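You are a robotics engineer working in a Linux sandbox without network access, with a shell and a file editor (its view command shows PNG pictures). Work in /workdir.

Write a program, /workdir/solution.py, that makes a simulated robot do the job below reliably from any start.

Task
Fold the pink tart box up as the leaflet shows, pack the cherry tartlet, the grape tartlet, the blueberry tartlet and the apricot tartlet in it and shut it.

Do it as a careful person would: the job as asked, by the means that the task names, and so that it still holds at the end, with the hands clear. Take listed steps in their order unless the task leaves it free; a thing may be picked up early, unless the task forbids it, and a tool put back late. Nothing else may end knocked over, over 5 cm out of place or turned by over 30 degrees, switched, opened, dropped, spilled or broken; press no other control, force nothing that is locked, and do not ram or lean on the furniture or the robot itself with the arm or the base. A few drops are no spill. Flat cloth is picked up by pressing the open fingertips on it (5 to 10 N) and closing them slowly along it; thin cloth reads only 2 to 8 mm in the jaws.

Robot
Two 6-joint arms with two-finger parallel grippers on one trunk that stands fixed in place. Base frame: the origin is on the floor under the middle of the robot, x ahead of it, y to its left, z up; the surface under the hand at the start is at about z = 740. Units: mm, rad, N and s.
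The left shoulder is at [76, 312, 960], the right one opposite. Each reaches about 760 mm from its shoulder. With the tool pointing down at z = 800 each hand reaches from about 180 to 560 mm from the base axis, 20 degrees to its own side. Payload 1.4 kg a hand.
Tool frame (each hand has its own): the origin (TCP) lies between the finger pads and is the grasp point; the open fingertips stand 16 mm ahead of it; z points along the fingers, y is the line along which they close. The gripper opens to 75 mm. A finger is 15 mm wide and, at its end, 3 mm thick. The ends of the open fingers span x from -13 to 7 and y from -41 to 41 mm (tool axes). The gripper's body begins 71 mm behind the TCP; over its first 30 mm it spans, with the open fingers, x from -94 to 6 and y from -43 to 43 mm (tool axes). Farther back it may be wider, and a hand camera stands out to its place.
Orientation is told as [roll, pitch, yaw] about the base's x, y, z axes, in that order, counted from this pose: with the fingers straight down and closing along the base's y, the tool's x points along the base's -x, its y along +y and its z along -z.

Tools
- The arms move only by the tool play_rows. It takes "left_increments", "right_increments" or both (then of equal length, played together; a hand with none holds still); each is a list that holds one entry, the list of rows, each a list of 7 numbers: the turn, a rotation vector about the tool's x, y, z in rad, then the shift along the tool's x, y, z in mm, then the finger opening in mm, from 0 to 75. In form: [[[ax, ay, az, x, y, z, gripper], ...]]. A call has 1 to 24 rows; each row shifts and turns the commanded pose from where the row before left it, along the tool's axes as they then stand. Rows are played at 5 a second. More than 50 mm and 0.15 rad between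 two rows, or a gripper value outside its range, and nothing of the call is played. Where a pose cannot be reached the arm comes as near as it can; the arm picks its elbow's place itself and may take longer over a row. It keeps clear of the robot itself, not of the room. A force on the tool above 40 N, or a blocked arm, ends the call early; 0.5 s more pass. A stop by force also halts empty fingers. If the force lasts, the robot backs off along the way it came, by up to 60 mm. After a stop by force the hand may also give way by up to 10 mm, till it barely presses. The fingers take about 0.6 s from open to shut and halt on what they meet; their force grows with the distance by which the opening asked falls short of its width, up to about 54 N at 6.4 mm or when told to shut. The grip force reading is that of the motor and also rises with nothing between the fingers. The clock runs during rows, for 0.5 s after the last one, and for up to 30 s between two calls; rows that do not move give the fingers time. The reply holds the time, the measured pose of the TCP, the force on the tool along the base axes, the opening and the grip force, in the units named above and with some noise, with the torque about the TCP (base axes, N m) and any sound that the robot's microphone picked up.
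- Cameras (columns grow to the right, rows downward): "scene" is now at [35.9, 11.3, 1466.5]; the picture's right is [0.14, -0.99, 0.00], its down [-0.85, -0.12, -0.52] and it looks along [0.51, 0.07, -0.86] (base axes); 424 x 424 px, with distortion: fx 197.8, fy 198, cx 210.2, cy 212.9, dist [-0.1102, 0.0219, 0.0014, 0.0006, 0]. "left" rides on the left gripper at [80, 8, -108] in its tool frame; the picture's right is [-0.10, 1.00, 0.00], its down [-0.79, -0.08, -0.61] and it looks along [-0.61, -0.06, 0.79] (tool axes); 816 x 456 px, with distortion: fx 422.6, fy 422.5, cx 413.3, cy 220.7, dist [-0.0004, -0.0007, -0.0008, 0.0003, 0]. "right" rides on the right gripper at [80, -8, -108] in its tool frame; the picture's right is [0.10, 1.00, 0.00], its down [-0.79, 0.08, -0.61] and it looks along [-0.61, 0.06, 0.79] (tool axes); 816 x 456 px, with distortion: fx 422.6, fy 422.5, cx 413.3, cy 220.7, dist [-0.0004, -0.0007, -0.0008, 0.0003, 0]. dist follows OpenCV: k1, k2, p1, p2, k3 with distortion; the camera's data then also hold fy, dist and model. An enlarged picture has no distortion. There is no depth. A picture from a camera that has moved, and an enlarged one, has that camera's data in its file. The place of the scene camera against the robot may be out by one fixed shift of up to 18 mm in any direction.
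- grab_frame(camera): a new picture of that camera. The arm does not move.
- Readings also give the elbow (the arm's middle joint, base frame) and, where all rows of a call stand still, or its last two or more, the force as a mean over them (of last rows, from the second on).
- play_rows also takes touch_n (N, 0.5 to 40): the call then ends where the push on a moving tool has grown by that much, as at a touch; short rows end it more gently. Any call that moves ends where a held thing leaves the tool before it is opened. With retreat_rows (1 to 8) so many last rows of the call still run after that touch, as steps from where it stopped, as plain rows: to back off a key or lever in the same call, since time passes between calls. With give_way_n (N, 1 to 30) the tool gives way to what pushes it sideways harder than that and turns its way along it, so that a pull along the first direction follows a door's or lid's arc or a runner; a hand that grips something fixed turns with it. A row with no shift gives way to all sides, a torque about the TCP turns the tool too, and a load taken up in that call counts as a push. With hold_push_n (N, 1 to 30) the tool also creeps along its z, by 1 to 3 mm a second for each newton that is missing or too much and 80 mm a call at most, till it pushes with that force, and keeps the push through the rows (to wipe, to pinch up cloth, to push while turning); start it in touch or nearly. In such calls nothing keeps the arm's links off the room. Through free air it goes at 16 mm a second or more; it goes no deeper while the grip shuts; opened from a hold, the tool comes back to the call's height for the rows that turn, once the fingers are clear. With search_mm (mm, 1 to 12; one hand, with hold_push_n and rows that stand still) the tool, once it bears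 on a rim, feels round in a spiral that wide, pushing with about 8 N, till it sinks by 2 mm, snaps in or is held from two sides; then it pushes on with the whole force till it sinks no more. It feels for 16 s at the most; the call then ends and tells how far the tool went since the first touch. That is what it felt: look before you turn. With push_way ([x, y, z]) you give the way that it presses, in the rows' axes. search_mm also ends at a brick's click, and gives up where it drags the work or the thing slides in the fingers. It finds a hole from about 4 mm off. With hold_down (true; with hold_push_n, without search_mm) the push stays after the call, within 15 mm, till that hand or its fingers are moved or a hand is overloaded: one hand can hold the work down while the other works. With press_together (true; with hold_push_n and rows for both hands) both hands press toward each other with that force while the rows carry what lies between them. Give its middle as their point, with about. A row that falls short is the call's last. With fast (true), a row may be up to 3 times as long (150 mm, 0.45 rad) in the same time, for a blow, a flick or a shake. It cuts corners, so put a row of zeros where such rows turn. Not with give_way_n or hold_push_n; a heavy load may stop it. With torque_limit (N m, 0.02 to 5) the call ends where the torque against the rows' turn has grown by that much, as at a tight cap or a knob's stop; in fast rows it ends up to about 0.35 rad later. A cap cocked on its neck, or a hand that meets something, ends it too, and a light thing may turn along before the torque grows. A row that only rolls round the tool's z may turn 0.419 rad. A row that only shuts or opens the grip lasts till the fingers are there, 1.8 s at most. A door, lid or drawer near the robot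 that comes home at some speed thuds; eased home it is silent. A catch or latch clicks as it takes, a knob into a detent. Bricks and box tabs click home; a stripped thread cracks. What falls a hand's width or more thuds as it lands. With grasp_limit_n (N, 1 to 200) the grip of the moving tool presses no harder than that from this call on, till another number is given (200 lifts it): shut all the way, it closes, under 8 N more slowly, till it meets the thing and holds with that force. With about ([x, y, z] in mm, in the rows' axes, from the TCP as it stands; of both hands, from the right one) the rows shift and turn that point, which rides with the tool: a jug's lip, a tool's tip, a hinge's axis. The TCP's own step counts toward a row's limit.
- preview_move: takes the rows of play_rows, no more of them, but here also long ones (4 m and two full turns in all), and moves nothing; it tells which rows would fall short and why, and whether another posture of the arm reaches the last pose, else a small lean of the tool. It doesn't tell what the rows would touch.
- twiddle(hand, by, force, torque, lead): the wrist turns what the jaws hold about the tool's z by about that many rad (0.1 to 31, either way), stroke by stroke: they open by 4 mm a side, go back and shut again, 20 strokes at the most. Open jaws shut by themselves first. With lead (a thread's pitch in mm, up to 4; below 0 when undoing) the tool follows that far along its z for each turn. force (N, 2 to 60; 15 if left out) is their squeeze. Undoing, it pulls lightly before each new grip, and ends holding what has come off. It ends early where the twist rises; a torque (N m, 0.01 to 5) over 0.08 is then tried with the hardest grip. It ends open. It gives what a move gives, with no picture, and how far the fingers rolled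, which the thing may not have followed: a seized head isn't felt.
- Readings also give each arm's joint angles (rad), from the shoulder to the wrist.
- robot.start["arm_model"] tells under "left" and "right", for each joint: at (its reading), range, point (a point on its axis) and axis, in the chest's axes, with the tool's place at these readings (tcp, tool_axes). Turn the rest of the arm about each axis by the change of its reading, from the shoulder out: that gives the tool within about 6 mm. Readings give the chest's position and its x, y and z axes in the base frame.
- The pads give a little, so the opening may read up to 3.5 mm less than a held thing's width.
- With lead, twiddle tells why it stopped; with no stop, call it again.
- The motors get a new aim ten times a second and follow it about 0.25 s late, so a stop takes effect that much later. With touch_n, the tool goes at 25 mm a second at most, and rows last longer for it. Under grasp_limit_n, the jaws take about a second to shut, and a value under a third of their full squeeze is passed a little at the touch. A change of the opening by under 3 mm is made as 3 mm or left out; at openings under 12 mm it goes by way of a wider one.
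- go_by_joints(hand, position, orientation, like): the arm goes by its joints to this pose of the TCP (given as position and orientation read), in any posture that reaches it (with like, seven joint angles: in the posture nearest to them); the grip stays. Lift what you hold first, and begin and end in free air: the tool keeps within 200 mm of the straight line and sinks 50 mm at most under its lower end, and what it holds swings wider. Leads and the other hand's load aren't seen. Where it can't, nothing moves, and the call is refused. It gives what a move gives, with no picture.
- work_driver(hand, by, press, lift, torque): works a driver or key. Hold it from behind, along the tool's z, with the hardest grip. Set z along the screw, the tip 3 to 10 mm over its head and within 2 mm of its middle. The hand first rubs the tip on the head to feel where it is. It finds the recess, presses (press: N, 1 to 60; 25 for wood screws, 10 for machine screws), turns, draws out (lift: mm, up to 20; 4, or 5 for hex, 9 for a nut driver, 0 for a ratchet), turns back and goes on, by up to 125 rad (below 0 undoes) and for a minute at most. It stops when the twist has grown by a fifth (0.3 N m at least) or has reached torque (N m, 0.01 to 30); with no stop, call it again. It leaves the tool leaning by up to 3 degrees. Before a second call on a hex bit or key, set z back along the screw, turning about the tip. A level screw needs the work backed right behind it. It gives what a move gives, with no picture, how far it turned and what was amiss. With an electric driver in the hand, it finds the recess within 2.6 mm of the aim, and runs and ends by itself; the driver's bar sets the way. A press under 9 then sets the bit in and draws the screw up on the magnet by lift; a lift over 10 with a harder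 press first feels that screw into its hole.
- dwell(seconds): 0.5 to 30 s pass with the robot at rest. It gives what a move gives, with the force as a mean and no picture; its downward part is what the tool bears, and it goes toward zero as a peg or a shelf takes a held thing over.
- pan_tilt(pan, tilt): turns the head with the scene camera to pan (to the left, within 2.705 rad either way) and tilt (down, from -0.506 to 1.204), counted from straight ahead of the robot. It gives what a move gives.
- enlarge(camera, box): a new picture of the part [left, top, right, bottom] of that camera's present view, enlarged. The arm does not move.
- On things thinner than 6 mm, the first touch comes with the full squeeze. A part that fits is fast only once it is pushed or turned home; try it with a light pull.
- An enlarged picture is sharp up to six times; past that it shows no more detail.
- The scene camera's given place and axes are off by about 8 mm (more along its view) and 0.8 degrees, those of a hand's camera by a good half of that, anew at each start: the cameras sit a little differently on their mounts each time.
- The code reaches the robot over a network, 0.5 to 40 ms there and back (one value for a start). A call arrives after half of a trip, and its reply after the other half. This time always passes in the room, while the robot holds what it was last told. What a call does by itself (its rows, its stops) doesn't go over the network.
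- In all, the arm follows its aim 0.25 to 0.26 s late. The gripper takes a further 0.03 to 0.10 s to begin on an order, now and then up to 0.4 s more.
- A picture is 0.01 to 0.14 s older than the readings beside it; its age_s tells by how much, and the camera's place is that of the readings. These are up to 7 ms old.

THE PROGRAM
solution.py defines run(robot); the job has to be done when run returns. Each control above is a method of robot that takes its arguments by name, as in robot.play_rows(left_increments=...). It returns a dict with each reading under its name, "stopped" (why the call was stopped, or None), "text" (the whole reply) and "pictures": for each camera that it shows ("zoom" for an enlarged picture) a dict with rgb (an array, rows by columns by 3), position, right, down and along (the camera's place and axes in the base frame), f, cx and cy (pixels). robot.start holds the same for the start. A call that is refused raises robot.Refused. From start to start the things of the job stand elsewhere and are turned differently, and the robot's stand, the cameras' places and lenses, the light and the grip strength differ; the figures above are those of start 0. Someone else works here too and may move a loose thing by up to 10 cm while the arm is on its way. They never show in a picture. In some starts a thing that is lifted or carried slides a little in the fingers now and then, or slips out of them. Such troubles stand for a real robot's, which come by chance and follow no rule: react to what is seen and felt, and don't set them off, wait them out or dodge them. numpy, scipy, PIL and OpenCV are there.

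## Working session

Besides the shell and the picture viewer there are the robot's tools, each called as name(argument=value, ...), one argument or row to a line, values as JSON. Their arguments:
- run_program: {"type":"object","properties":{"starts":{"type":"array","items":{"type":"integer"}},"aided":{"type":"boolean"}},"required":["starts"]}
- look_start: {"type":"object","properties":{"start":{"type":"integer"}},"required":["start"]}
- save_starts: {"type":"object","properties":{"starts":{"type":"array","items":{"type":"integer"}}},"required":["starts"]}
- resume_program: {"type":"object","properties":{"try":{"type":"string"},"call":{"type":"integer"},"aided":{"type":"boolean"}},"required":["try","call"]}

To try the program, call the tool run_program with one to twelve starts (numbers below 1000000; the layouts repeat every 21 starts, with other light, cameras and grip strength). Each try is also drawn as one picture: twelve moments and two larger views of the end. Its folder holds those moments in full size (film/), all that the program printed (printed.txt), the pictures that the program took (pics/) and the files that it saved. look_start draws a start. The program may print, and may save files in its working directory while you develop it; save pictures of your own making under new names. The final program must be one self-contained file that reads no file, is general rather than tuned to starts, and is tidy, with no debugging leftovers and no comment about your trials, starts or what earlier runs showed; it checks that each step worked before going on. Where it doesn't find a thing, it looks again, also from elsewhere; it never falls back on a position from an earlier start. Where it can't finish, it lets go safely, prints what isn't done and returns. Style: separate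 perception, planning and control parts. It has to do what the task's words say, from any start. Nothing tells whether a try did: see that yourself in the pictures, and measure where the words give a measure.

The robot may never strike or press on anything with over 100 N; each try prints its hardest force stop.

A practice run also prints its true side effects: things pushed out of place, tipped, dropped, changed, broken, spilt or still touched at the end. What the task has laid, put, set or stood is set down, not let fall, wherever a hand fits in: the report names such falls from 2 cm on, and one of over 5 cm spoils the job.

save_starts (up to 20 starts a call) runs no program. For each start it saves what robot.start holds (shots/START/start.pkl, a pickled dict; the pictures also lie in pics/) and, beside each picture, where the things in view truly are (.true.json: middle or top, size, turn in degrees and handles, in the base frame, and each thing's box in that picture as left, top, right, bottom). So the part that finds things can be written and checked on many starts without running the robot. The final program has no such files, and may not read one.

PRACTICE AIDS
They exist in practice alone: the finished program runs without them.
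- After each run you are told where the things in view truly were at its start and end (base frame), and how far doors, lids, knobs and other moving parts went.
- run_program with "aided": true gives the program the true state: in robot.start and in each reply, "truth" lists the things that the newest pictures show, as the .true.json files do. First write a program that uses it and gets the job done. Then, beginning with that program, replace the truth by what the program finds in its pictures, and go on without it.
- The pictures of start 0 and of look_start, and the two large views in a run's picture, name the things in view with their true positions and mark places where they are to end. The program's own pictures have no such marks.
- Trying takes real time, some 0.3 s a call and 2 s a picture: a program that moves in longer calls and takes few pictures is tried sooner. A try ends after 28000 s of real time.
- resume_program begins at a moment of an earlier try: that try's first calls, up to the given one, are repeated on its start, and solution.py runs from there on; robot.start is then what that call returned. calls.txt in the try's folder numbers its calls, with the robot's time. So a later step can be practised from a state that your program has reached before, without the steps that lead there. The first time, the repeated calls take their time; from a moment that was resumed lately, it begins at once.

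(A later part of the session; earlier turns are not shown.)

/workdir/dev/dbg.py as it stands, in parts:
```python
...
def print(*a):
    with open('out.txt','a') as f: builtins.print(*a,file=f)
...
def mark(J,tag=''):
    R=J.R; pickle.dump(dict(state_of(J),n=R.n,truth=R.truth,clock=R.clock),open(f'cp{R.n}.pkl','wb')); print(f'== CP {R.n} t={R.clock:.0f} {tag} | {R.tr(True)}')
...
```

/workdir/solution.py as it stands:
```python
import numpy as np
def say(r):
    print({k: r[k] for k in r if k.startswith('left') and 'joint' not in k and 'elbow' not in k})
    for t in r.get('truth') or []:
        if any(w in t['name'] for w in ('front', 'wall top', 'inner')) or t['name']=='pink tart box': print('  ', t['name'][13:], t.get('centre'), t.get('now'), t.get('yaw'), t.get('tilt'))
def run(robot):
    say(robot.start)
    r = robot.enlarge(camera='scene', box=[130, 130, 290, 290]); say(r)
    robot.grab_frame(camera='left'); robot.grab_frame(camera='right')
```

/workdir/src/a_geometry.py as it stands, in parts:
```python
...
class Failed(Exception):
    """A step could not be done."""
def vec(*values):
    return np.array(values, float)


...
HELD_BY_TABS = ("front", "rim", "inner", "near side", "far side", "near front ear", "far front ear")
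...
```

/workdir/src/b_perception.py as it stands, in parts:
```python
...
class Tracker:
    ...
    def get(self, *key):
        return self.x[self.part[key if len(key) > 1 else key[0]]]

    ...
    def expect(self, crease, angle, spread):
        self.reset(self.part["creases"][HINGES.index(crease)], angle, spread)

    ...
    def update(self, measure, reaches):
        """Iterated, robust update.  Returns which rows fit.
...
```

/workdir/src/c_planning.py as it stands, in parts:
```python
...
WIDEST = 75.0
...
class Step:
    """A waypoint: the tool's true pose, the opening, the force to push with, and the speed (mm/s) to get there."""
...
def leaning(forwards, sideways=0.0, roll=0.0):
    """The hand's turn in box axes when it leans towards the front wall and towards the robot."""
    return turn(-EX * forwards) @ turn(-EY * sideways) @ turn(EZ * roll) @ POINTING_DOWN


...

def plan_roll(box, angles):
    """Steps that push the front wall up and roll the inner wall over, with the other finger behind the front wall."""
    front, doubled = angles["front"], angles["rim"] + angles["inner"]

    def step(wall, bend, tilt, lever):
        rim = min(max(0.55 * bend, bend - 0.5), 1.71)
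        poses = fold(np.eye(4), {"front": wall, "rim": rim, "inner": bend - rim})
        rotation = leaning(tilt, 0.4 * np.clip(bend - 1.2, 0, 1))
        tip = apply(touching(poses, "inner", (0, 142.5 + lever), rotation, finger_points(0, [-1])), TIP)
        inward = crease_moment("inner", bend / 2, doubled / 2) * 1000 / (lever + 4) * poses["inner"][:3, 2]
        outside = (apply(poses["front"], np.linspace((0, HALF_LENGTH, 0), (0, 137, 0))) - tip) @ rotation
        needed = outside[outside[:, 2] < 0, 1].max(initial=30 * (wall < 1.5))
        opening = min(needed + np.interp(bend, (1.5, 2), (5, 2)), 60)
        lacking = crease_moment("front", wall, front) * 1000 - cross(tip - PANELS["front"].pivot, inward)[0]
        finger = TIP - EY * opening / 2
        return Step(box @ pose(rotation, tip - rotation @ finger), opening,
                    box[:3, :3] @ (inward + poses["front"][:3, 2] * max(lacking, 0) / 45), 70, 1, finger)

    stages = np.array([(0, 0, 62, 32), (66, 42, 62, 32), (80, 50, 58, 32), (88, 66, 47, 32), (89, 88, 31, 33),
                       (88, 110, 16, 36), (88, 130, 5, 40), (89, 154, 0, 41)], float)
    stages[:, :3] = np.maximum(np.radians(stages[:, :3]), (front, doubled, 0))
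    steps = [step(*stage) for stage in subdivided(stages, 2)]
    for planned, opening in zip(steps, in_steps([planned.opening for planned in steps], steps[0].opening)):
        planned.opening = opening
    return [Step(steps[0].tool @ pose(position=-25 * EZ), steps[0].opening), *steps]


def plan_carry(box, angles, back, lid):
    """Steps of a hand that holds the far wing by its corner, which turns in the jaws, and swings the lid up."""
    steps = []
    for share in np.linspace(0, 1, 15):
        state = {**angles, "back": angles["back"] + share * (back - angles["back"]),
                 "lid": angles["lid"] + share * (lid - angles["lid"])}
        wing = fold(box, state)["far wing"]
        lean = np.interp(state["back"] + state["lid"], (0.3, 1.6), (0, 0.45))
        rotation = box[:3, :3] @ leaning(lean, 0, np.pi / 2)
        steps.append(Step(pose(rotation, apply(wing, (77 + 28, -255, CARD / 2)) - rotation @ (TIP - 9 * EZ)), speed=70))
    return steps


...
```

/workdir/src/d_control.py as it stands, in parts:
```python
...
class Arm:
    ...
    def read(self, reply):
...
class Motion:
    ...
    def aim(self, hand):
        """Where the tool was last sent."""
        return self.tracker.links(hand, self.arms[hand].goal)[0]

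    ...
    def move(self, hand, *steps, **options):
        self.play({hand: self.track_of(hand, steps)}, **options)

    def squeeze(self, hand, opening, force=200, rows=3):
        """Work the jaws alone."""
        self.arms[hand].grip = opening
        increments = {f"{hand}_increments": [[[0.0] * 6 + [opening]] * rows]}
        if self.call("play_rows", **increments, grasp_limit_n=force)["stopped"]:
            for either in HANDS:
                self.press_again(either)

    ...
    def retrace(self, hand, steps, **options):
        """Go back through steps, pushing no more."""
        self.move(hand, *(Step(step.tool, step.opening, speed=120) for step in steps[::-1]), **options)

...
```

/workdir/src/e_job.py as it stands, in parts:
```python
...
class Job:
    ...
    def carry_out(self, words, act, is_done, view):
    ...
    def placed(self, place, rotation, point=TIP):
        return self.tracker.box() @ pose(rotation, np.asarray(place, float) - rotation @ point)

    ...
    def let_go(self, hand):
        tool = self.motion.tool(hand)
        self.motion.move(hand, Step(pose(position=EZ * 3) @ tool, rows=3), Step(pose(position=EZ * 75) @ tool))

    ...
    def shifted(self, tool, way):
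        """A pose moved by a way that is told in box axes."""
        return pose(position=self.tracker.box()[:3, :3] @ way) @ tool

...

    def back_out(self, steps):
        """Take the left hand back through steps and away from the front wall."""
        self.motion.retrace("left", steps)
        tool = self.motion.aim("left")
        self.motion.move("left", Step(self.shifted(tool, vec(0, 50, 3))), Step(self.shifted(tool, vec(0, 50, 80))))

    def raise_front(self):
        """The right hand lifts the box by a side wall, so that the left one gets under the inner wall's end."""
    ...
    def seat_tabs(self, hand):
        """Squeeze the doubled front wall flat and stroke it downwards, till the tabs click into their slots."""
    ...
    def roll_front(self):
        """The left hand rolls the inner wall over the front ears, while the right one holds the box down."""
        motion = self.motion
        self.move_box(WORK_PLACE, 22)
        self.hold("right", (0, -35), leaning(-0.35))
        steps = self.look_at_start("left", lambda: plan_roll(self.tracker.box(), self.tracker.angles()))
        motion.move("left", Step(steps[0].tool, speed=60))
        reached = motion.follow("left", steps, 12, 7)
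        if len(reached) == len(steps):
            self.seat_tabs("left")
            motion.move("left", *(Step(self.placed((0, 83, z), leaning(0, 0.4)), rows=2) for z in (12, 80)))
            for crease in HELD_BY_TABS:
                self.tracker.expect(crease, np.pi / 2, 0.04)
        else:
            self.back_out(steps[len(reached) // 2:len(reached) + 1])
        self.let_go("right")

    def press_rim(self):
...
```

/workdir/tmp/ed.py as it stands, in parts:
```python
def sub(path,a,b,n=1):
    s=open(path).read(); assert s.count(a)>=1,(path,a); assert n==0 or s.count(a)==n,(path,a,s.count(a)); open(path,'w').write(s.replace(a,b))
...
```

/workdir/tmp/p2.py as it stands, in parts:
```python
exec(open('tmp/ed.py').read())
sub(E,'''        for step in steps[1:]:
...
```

```bash
cd /workdir && cat > tmp/roll.py <<'EOF'
import glob,re
for f in sorted(glob.glob('runs/0[89]*/out.txt')+glob.glob('runs/10*/out.txt')):
    L=open(f).read().split('\n')
    try: i=next(k for k,l in enumerate(L) if l.startswith('== CP') and 'raise the front wall' in l)
    except StopIteration: continue
    st=dict(re.findall(r'(\w+)=(-?\d+)',L[i].split('|')[1])); s0=dict(st); n=0; tr=[]; bo=0
    for l in L[i+1:]:
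        if l.startswith('== CP') or 'seat_tabs' in l or l.startswith('squeeze'): break
        if 'retrace' in l or 'back_out' in l: bo=1; break
        if l.startswith('#') and 'roll_front' in l:
            st.update(re.findall(r'(\w+)=(-?\d+)',l.split('|')[1])); n+=1
            tr.append((int(st.get('rim',0)),int(st.get('inner',0)),re.search(r'e\[(.*?)\]',l).group(1),re.search(r'g(\S+)',l).group(1)))
    if not tr: continue
    at=lambda b:next((f'{r}+{i}' for r,i,*_ in tr if r+i>=b),'-')
    print(f.split('/')[1],'NS',s0.get('NS'),'FS',s0.get('FS'),'NFE',s0.get('NFE'),'FFE',s0.get('FFE'),'n',n,at(60),at(90),at(120),'last',tr[-1],'BACKOUT'*bo)
EOF
python3 tmp/roll.py | tail -100
```

```text
080_start25 NS 89 FS None NFE 88 FFE None n 21 66+12 83+12 98+23 last (98, 51, '2 -1 2', '31/2') 
080_start28 NS 91 FS None NFE 89 FFE None n 22 63+13 83+12 98+22 last (98, 51, '1 -2 2', '32/2') 
080_start30 NS 91 FS 84 NFE None FFE None n 26 48+13 88+13 98+22 last (98, 53, '4 -1 2', '31/2') 
080_start32 NS 90 FS None NFE 88 FFE None n 24 48+13 78+12 98+24 last (98, 58, '4 -0 -0', '29/3') 
080_start33 NS 90 FS 85 NFE 91 FFE None n 22 48+12 78+12 98+23 last (97, 58, '2 1 -2', '29/2') 
081_start30 NS 90 FS 84 NFE None FFE None n 22 47+13 80+13 98+26 last (98, 52, '4 -2 2', '31/2') 
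081_start32 NS 91 FS None NFE 88 FFE None n 18 61+11 95+11 98+24 last (98, 52, '1 -2 2', '31/1') 
081_start35 NS 90 FS None NFE 88 FFE None n 20 65+12 84+11 98+23 last (98, 53, '3 1 3', '29/2') 
081_start43 NS 90 FS 84 NFE 87 FFE None n 21 66+13 83+11 98+24 last (98, 51, '3 -2 2', '31/2') 
081_start47 NS 90 FS None NFE 90 FFE None n 20 49+12 80+12 98+36 last (98, 51, '-0 -2 2', '32/2') 
081_start48 NS 90 FS 84 NFE None FFE None n 25 53+12 85+9 98+27 last (97, 55, '3 -2 1', '31/1') 
082_start51 NS 90 FS 84 NFE None FFE None n 22 61+12 80+12 98+39 last (98, 50, '3 -3 2', '31/2') 
082_start53 NS 90 FS None NFE 87 FFE None n 20 52+12 81+11 98+25 last (98, 51, '1 -0 4', '32/2') 
082_start56 NS 91 FS None NFE 90 FFE None n 22 60+13 85+14 98+22 last (98, 53, '4 -1 2', '29/2') 
082_start68 NS 88 FS None NFE 87 FFE None n 20 59+12 81+12 98+26 last (98, 50, '1 -1 4', '31/2') 
082_start69 NS 89 FS None NFE 86 FFE None n 20 62+12 84+12 98+23 last (98, 52, '0 -2 1', '31/1') 
082_start75 NS 89 FS 84 NFE 86 FFE None n 19 49+13 84+12 98+24 last (98, 51, '3 -2 3', '31/2') 
082_start78 NS 90 FS None NFE 88 FFE None n 23 62+12 78+12 98+32 last (98, 52, '1 -2 3', '30/2') 
082_start81 NS 90 FS 84 NFE None FFE None n 21 49+12 87+17 98+26 last (98, 53, '1 -2 4', '29/3') 
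085_start102 NS 89 FS None NFE 87 FFE None n 21 50+12 83+14 98+29 last (98, 53, '2 -2 4', '30/2') 
085_start105 NS 90 FS None NFE 87 FFE None n 29 56+12 85+9 98+26 last (98, 52, '4 -1 3', '30/3') 
085_start107 NS 90 FS None NFE 89 FFE None n 20 50+12 62+28 82+48 last (97, 52, '0 -1 4', '30/2') 
085_start108 NS 90 FS None NFE 87 FFE None n 20 62+12 79+12 98+22 last (98, 50, '3 -3 3', '31/2') 
085_start74 NS 90 FS None NFE 87 FFE None n 18 51+12 81+10 98+22 last (98, 51, '0 -1 4', '29/2') 
085_start90 NS 90 FS None NFE 87 FFE None n 19 48+12 94+12 98+23 last (98, 50, '2 -2 4', '32/2') 
085_start96 NS 91 FS 82 NFE 88 FFE None n 24 50+12 68+27 97+27 last (97, 54, '-0 -2 -1', '31/2') 
085_start99 NS 91 FS None NFE 88 FFE None n 21 63+19 69+21 98+24 last (98, 39, '1 1 2', '30/2') 
086_start109 NS 90 FS None NFE 87 FFE None n 24 68+12 86+12 98+23 last (98, 50, '2 -2 3', '31/2') 
086_start110 NS 89 FS None NFE 87 FFE None n 29 70+12 80+12 98+22 last (96, 55, '4 -1 -3', '31/2') 
086_start111 NS 90 FS None NFE 89 FFE None n 20 48+13 77+13 98+26 last (98, 54, '1 -2 -0', '31/1') 
086_start114 NS 89 FS 84 NFE None FFE None n 19 50+12 86+12 98+26 last (98, 52, '3 -1 3', '29/2') 
086_start116 NS 90 FS None NFE 87 FFE None n 21 62+11 82+12 98+26 last (98, 51, '1 -2 4', '29/2') 
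086_start117 NS 89 FS 85 NFE 86 FFE None n 24 64+12 83+12 98+23 last (98, 49, '3 -2 5', '31/1') 
086_start123 NS 90 FS None NFE 88 FFE None n 27 66+12 78+12 98+22 last (92, 61, '-3 -1 -5', '31/2') 
087_start112 NS 90 FS None NFE 87 FFE None n 25 63+12 86+12 98+26 last (98, 51, '3 -0 5', '30/2') 
087_start126 NS 91 FS None NFE 88 FFE None n 19 59+13 77+13 98+22 last (98, 53, '1 -0 1', '30/2') 
087_start127 NS 90 FS None NFE 88 FFE None n 19 50+11 83+15 98+23 last (98, 51, '1 -1 6', '30/2') 
087_start129 NS 89 FS None NFE 86 FFE None n 19 51+13 81+11 98+25 last (98, 52, '2 -1 3', '30/2') 
087_start130 NS 90 FS None NFE 90 FFE None n 18 54+12 82+11 98+24 last (98, 55, '1 -2 2', '30/2') 
087_start131 NS 90 FS None NFE 88 FFE None n 20 47+13 87+13 98+27 last (98, 50, '3 -2 3', '31/2') 
087_start132 NS 90 FS 86 NFE None FFE None n 22 66+12 82+12 98+23 last (98, 55, '5 -1 2', '30/4') 
087_start135 NS 90 FS 85 NFE None FFE None n 22 68+12 83+12 98+22 last (98, 52, '4 -2 4', '29/2') 
087_start136 NS 90 FS None NFE 87 FFE None n 21 61+12 80+12 98+22 last (98, 52, '1 -2 5', '29/2') 
087_start138 NS 90 FS 85 NFE 87 FFE None n 18 52+12 85+11 98+27 last (98, 51, '-0 -2 6', '30/3') 
087_start141 NS 90 FS None NFE 87 FFE None n 26 68+12 84+11 98+36 last (98, 53, '3 -2 2', '30/1') 
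087_start144 NS 91 FS None NFE 88 FFE None n 25 66+12 82+12 98+30 last (98, 51, '3 -1 3', '31/1') 
090_start158 NS 90 FS None NFE 87 FFE None n 19 64+13 80+15 98+28 last (98, 53, '2 1 3', '29/3') 
090_start161 NS 89 FS None NFE 88 FFE None n 19 49+12 81+12 98+22 last (98, 52, '3 -1 2', '31/1') 
090_start166 NS 91 FS 84 NFE None FFE None n 23 52+12 94+13 98+27 last (98, 49, '1 -1 4', '31/2') 
090_start167 NS 90 FS 83 NFE 89 FFE None n 20 53+12 95+12 98+23 last (98, 53, '-0 -5 -4', '31/1') 
090_start173 NS 90 FS None NFE 88 FFE None n 22 62+13 78+13 98+23 last (98, 53, '5 -1 4', '30/3') 
090_start20 NS 91 FS 86 NFE 88 FFE None n 24 56+13 84+13 98+28 last (98, 47, '-1 -3 4', '32/1') 
092_start158 NS 90 FS None NFE 88 FFE None n 21 52+12 84+11 97+33 last (97, 57, '-0 -2 -5', '30/2') 
092_start160 NS 90 FS None NFE 87 FFE None n 19 52+12 79+12 98+27 last (98, 55, '3 -2 0', '30/1') 
092_start161 NS 90 FS None NFE 88 FFE None n 18 63+12 91+12 98+42 last (97, 52, '3 -2 2', '31/2') 
092_start181 NS 91 FS None NFE 88 FFE None n 25 49+12 78+14 98+38 last (98, 38, '2 -2 4', '31/2') 
092_start182 NS 91 FS None NFE 90 FFE None n 24 63+12 80+12 98+27 last (98, 53, '2 -2 -1', '31/2') 
092_start183 NS 91 FS None NFE 90 FFE None n 20 49+13 84+10 98+38 last (98, 38, '2 -2 4', '31/2') 
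092_start184 NS 90 FS None NFE 88 FFE None n 27 49+13 81+12 98+27 last (98, 52, '3 -1 4', '30/2') 
092_start185 NS 89 FS None NFE 88 FFE None n 20 62+12 92+13 98+22 last (98, 35, '3 -1 0', '31/2') 
092_start186 NS 90 FS None NFE 87 FFE None n 20 52+12 80+15 98+28 last (98, 52, '3 -2 2', '31/2') 
092_start187 NS 92 FS None NFE 89 FFE None n 20 60+13 81+13 98+36 last (98, 51, '2 -1 3', '31/2') 
092_start188 NS 91 FS 85 NFE 88 FFE None n 22 62+12 80+12 98+25 last (98, 52, '2 -2 1', '31/1') 
092_start20 NS 90 FS 84 NFE 88 FFE None n 19 48+13 84+10 98+28 last (98, 49, '4 -3 4', '31/1') 
102_start189 NS 89 FS 86 NFE None FFE None n 19 61+12 83+12 98+25 last (98, 53, '1 -3 1', '31/1') 
102_start190 NS 91 FS 85 NFE 88 FFE None n 19 62+13 86+12 98+25 last (98, 53, '1 -1 1', '30/2') 
102_start191 NS 90 FS None NFE 87 FFE None n 24 54+16 76+16 98+22 last (98, 54, '2 -1 1', '29/2') 
102_start192 NS 88 FS None NFE 89 FFE None n 25 64+12 84+12 98+23 last (98, 54, '2 -3 -2', '31/1') 
102_start193 NS 89 FS None NFE 86 FFE None n 23 60+12 80+12 98+24 last (98, 49, '4 -2 5', '31/2') 
102_start194 NS 90 FS None NFE 88 FFE None n 19 48+13 78+12 98+23 last (98, 54, '1 -0 2', '29/2') 
102_start195 NS 90 FS None NFE 88 FFE None n 21 48+12 82+12 98+22 last (98, 51, '2 -1 5', '30/3') 
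102_start196 NS 90 FS None NFE 88 FFE None n 23 48+12 79+12 98+34 last (98, 53, '5 -1 3', '29/1') 
102_start197 NS 89 FS None NFE 88 FFE None n 18 48+12 88+12 98+36 last (98, 50, '3 -2 3', '31/2') 
102_start198 NS 90 FS None NFE 87 FFE None n 24 63+12 83+12 98+34 last (98, 52, '4 -2 3', '29/2') 
102_start199 NS 90 FS None NFE 87 FFE None n 25 60+12 95+12 98+22 last (96, 53, '3 -3 2', '31/1') 
102_start200 NS 89 FS None NFE 86 FFE None n 19 60+12 80+12 98+24 last (98, 53, '-1 -2 5', '29/2') 
105_start201 NS 90 FS 85 NFE 87 FFE None n 22 67+12 78+12 98+25 last (97, 54, '4 -3 1', '31/1') 
105_start202 NS 91 FS 86 NFE 91 FFE None n 22 64+13 85+13 98+43 last (98, 51, '2 -1 5', '29/3') 
105_start203 NS 90 FS None NFE 89 FFE None n 24 66+11 93+11 98+31 last (97, 58, '-3 -1 -6', '30/2') 
105_start204 NS 91 FS None NFE 88 FFE None n 26 54+12 86+10 98+28 last (98, 52, '1 2 3', '30/3') 
105_start205 NS 88 FS None NFE 89 FFE None n 22 65+12 84+12 98+23 last (98, 52, '4 1 4', '29/2') 
105_start206 NS 90 FS None NFE 87 FFE None n 25 52+11 84+10 98+27 last (98, 50, '4 -1 4', '31/2') 
105_start207 NS 90 FS 86 NFE None FFE None n 20 48+12 87+12 98+26 last (98, 51, '-1 -2 2', '32/2') 
105_start208 NS 90 FS None NFE 88 FFE None n 24 67+12 83+12 98+22 last (98, 53, '1 -0 3', '29/2') 
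105_start209 NS 91 FS 84 NFE 88 FFE None n 25 66+11 84+11 98+22 last (98, 51, '3 -4 4', '31/2') 
105_start210 NS 90 FS None NFE 87 FFE None n 24 51+12 85+9 98+22 last (98, 52, '4 -1 5', '30/3') 
105_start211 NS 90 FS 85 NFE 87 FFE None n 26 63+12 82+12 98+32 last (98, 50, '3 -2 5', '31/2') 
105_start212 NS 89 FS None NFE 88 FFE None n 19 49+12 80+12 98+25 last (98, 53, '3 -3 2', '32/1') 
107_start218 NS 90 FS None NFE 88 FFE None n 20 56+11 78+17 98+26 last (98, 51, '3 -4 2', '31/1') 
107_start221 NS 90 FS 84 NFE None FFE None n 23 64+13 82+13 98+24 last (98, 51, '3 -1 3', '31/2') 
107_start224 NS 90 FS None NFE 89 FFE None n 21 58+12 84+12 98+24 last (98, 52, '4 -2 3', '31/2') 
107_start225 NS 91 FS 84 NFE None FFE None n 25 57+11 98+15 98+23 last (97, 51, '2 -2 3', '31/1') 
107_start226 NS 90 FS None NFE 88 FFE None n 21 51+13 82+11 98+22 last (98, 50, '1 -2 4', '31/2') 
107_start227 NS 91 FS None NFE 89 FFE None n 24 68+12 83+12 98+26 last (98, 49, '1 -2 6', '31/2') 
107_start228 NS 90 FS None NFE 87 FFE None n 19 61+13 80+11 98+24 last (98, 51, '-1 -2 3', '31/1') 
107_start229 NS 90 FS None NFE 87 FFE None n 18 49+13 84+11 98+24 last (94, 63, '1 2 1', '25/21') 
107_start230 NS 89 FS 86 NFE 88 FFE None n 19 57+12 83+12 98+26 last (98, 50, '4 -4 4', '31/2') 
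107_start231 NS 90 FS 85 NFE None FFE None n 23 48+12 82+12 97+35 last (97, 51, '2 -3 5', '31/2') 
107_start242 NS 91 FS None NFE 91 FFE None n 22 65+11 88+11 97+26 last (97, 48, '-1 -2 6', '31/2') 
107_start245 NS 89 FS None NFE 87 FFE None n 21 49+12 78+19 98+24 last (98, 53, '1 -4 2', '31/1') 
```

```bash
cd /workdir && cat tmp/ed.py && cp -r src bak/src_109 && python3 - <<'EOF'
exec(open('tmp/ed.py').read())
sub(E,'''    def back_out(self, steps):
        """Take the left hand back through steps and away from the front wall."""
        self.motion.retrace("left", steps)
        tool = self.motion.aim("left")
        self.motion.move("left", Step(self.shifted(tool, vec(0, 50, 3))), Step(self.shifted(tool, vec(0, 50, 80))))

''','')
sub(E,'''        reached = motion.follow("left", steps, 12, 7)
        if len(reached) == len(steps):
            self.seat_tabs("left")
            motion.move("left", *(Step(self.placed((0, 83, z), leaning(0, 0.4)), rows=2) for z in (12, 80)))
            for crease in HELD_BY_TABS:
                self.tracker.expect(crease, np.pi / 2, 0.04)
        else:
            self.back_out(steps[len(reached) // 2:len(reached) + 1])
        self.let_go("right")
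''','''        if len(motion.follow("left", steps, 12, 7)) < len(steps):
            motion.squeeze("left", WIDEST)
            raise Failed("the inner wall does not roll over")
        self.seat_tabs("left")
        motion.move("left", *(Step(self.placed((0, 83, z), leaning(0, 0.4)), rows=2) for z in (12, 80)))
        for crease in HELD_BY_TABS:
            self.tracker.expect(crease, np.pi / 2, 0.04)
        self.let_go("right")
''')
sub(C,'(89, 88, 31, 33),','(89, 88, 31, 32),')
sub(C,'(88, 110, 16, 36), (88, 130, 5, 40), (89, 154, 0, 41)','(88, 110, 16, 33), (88, 130, 5, 35), (89, 154, 0, 41)')
EOF
grep -n "back_out\|def is_locked" -A6 src/*.py | head -30; grep -n "def scan" -A12 src/b_perception.py
cp dev/e.py dev/e_forced_flap.py
cat > dev/roll.py <<'EOF'
import inspect, textwrap
MODES={(449,229):'old',(558,253):'old low',(446,250):'old low',(357,312):'low',(407,191):'low',(388,201):'stall14',(359,411):'stall10',(369,180):'stall6',(421,183):'low'}
def exp(J,n):
    global plan_roll, plan_sweep
    c=J.R.start['truth'] if 'truth' in J.R.start else []
    c=next((t['centre'] for t in c if t['name']=='cherry tartlet'),None) or J.R.truth.get('cherry tartlet',dict(centre=(0,0)))['centre']
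    mode=next((m for k,m in MODES.items() if abs(k[0]-c[0])+abs(k[1]-c[1])<4),'')
    print('MODE',mode)
    if 'old' in mode: plan_roll=OLD_ROLL
    if 'low' in mode:
        ps=plan_sweep; plan_sweep=lambda box,angles,side,rotation,bend: ps(box,angles,side,rotation,bend-0.25*(side=='near side'))
    if 'stall' in mode:
        k=int(mode[5:]); fo=J.motion.follow; done=[]
        def follow(hand,steps,most,within=np.inf,**o):
            if within==7 and not done: done.append(1); return fo(hand,steps[:k],most,within,**o)[:k-1]
            return fo(hand,steps,most,within,**o)
        J.motion.follow=follow
    tasks=J.tasks()
    for k_ in range(getattr(J,'stage',0),len(tasks)):
        J.R.verbose=k_>0; J.carry_out(*tasks[k_]); J.stage=k_+1; mark(J,tasks[k_][0])
        if k_==4: raise Failed('stop')
EOF
python3 - <<'EOF'
import re
s=open('/workdir/bak/src_109/c_planning.py').read()
f=s[s.index('def plan_roll('):s.index('def plan_carry(')].replace('def plan_roll(','def OLD_ROLL(')
open('/workdir/dev/roll.py','a').write('\n'+f)
EOF
cat src/[a-z]_*.py dev/dbg.py dev/roll.py > solution.py; python3 solution.py
```

```text
def sub(path,a,b,n=1):
    s=open(path).read(); assert s.count(a)>=1,(path,a); assert n==0 or s.count(a)==n,(path,a,s.count(a)); open(path,'w').write(s.replace(a,b))
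def cut(path,a,b,new):
    """replace from the start of a up to the start of b"""
    s=open(path).read(); assert s.count(a)==1,(a,s.count(a)); i=s.index(a); j=s.index(b,i+len(a)) if b else len(s); open(path,'w').write(s[:i]+new+s[j:])
A='src/a_geometry.py'; B='src/b_perception.py'; C='src/c_planning.py'; D='src/d_control.py'; E='src/e_job.py'; P='dev/e.py'; G='dev/dbg.py'
src/b_perception.py:380:    def is_locked(self):
src/b_perception.py-381-        """Whether the tabs hold the front wall: without them it springs back from upright."""
src/b_perception.py-382-        return self.angles()["front"] > 1.35
src/b_perception.py-383-
src/b_perception.py-384-    def arm_errors(self, hand, q):
src/b_perception.py-385-        """The arm's true base pose, and what to add to its joint readings near posture q."""
src/b_perception.py-386-        base = self.get(hand, "base")
7:def scan(*ranges):
8-    """Every combination of angles from some ranges.  Each range is (creases that bend alike, from, to)."""
9-    step = 0.035 if len(ranges) == 1 else 0.07
10-    choices = itertools.product(*(np.arange(low, high, step) for _, low, high in ranges))
11-    return [{crease: angle for (creases, _, _), angle in zip(ranges, choice) for crease in creases}
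12-            for choice in choices]
13-
14-
15-class Camera:
16-    """A picture with its lens.  The pose's axes are right, down and along."""
17-
18-    def __init__(self, picture):
19-        self.rgb = np.asarray(picture["rgb"])
```

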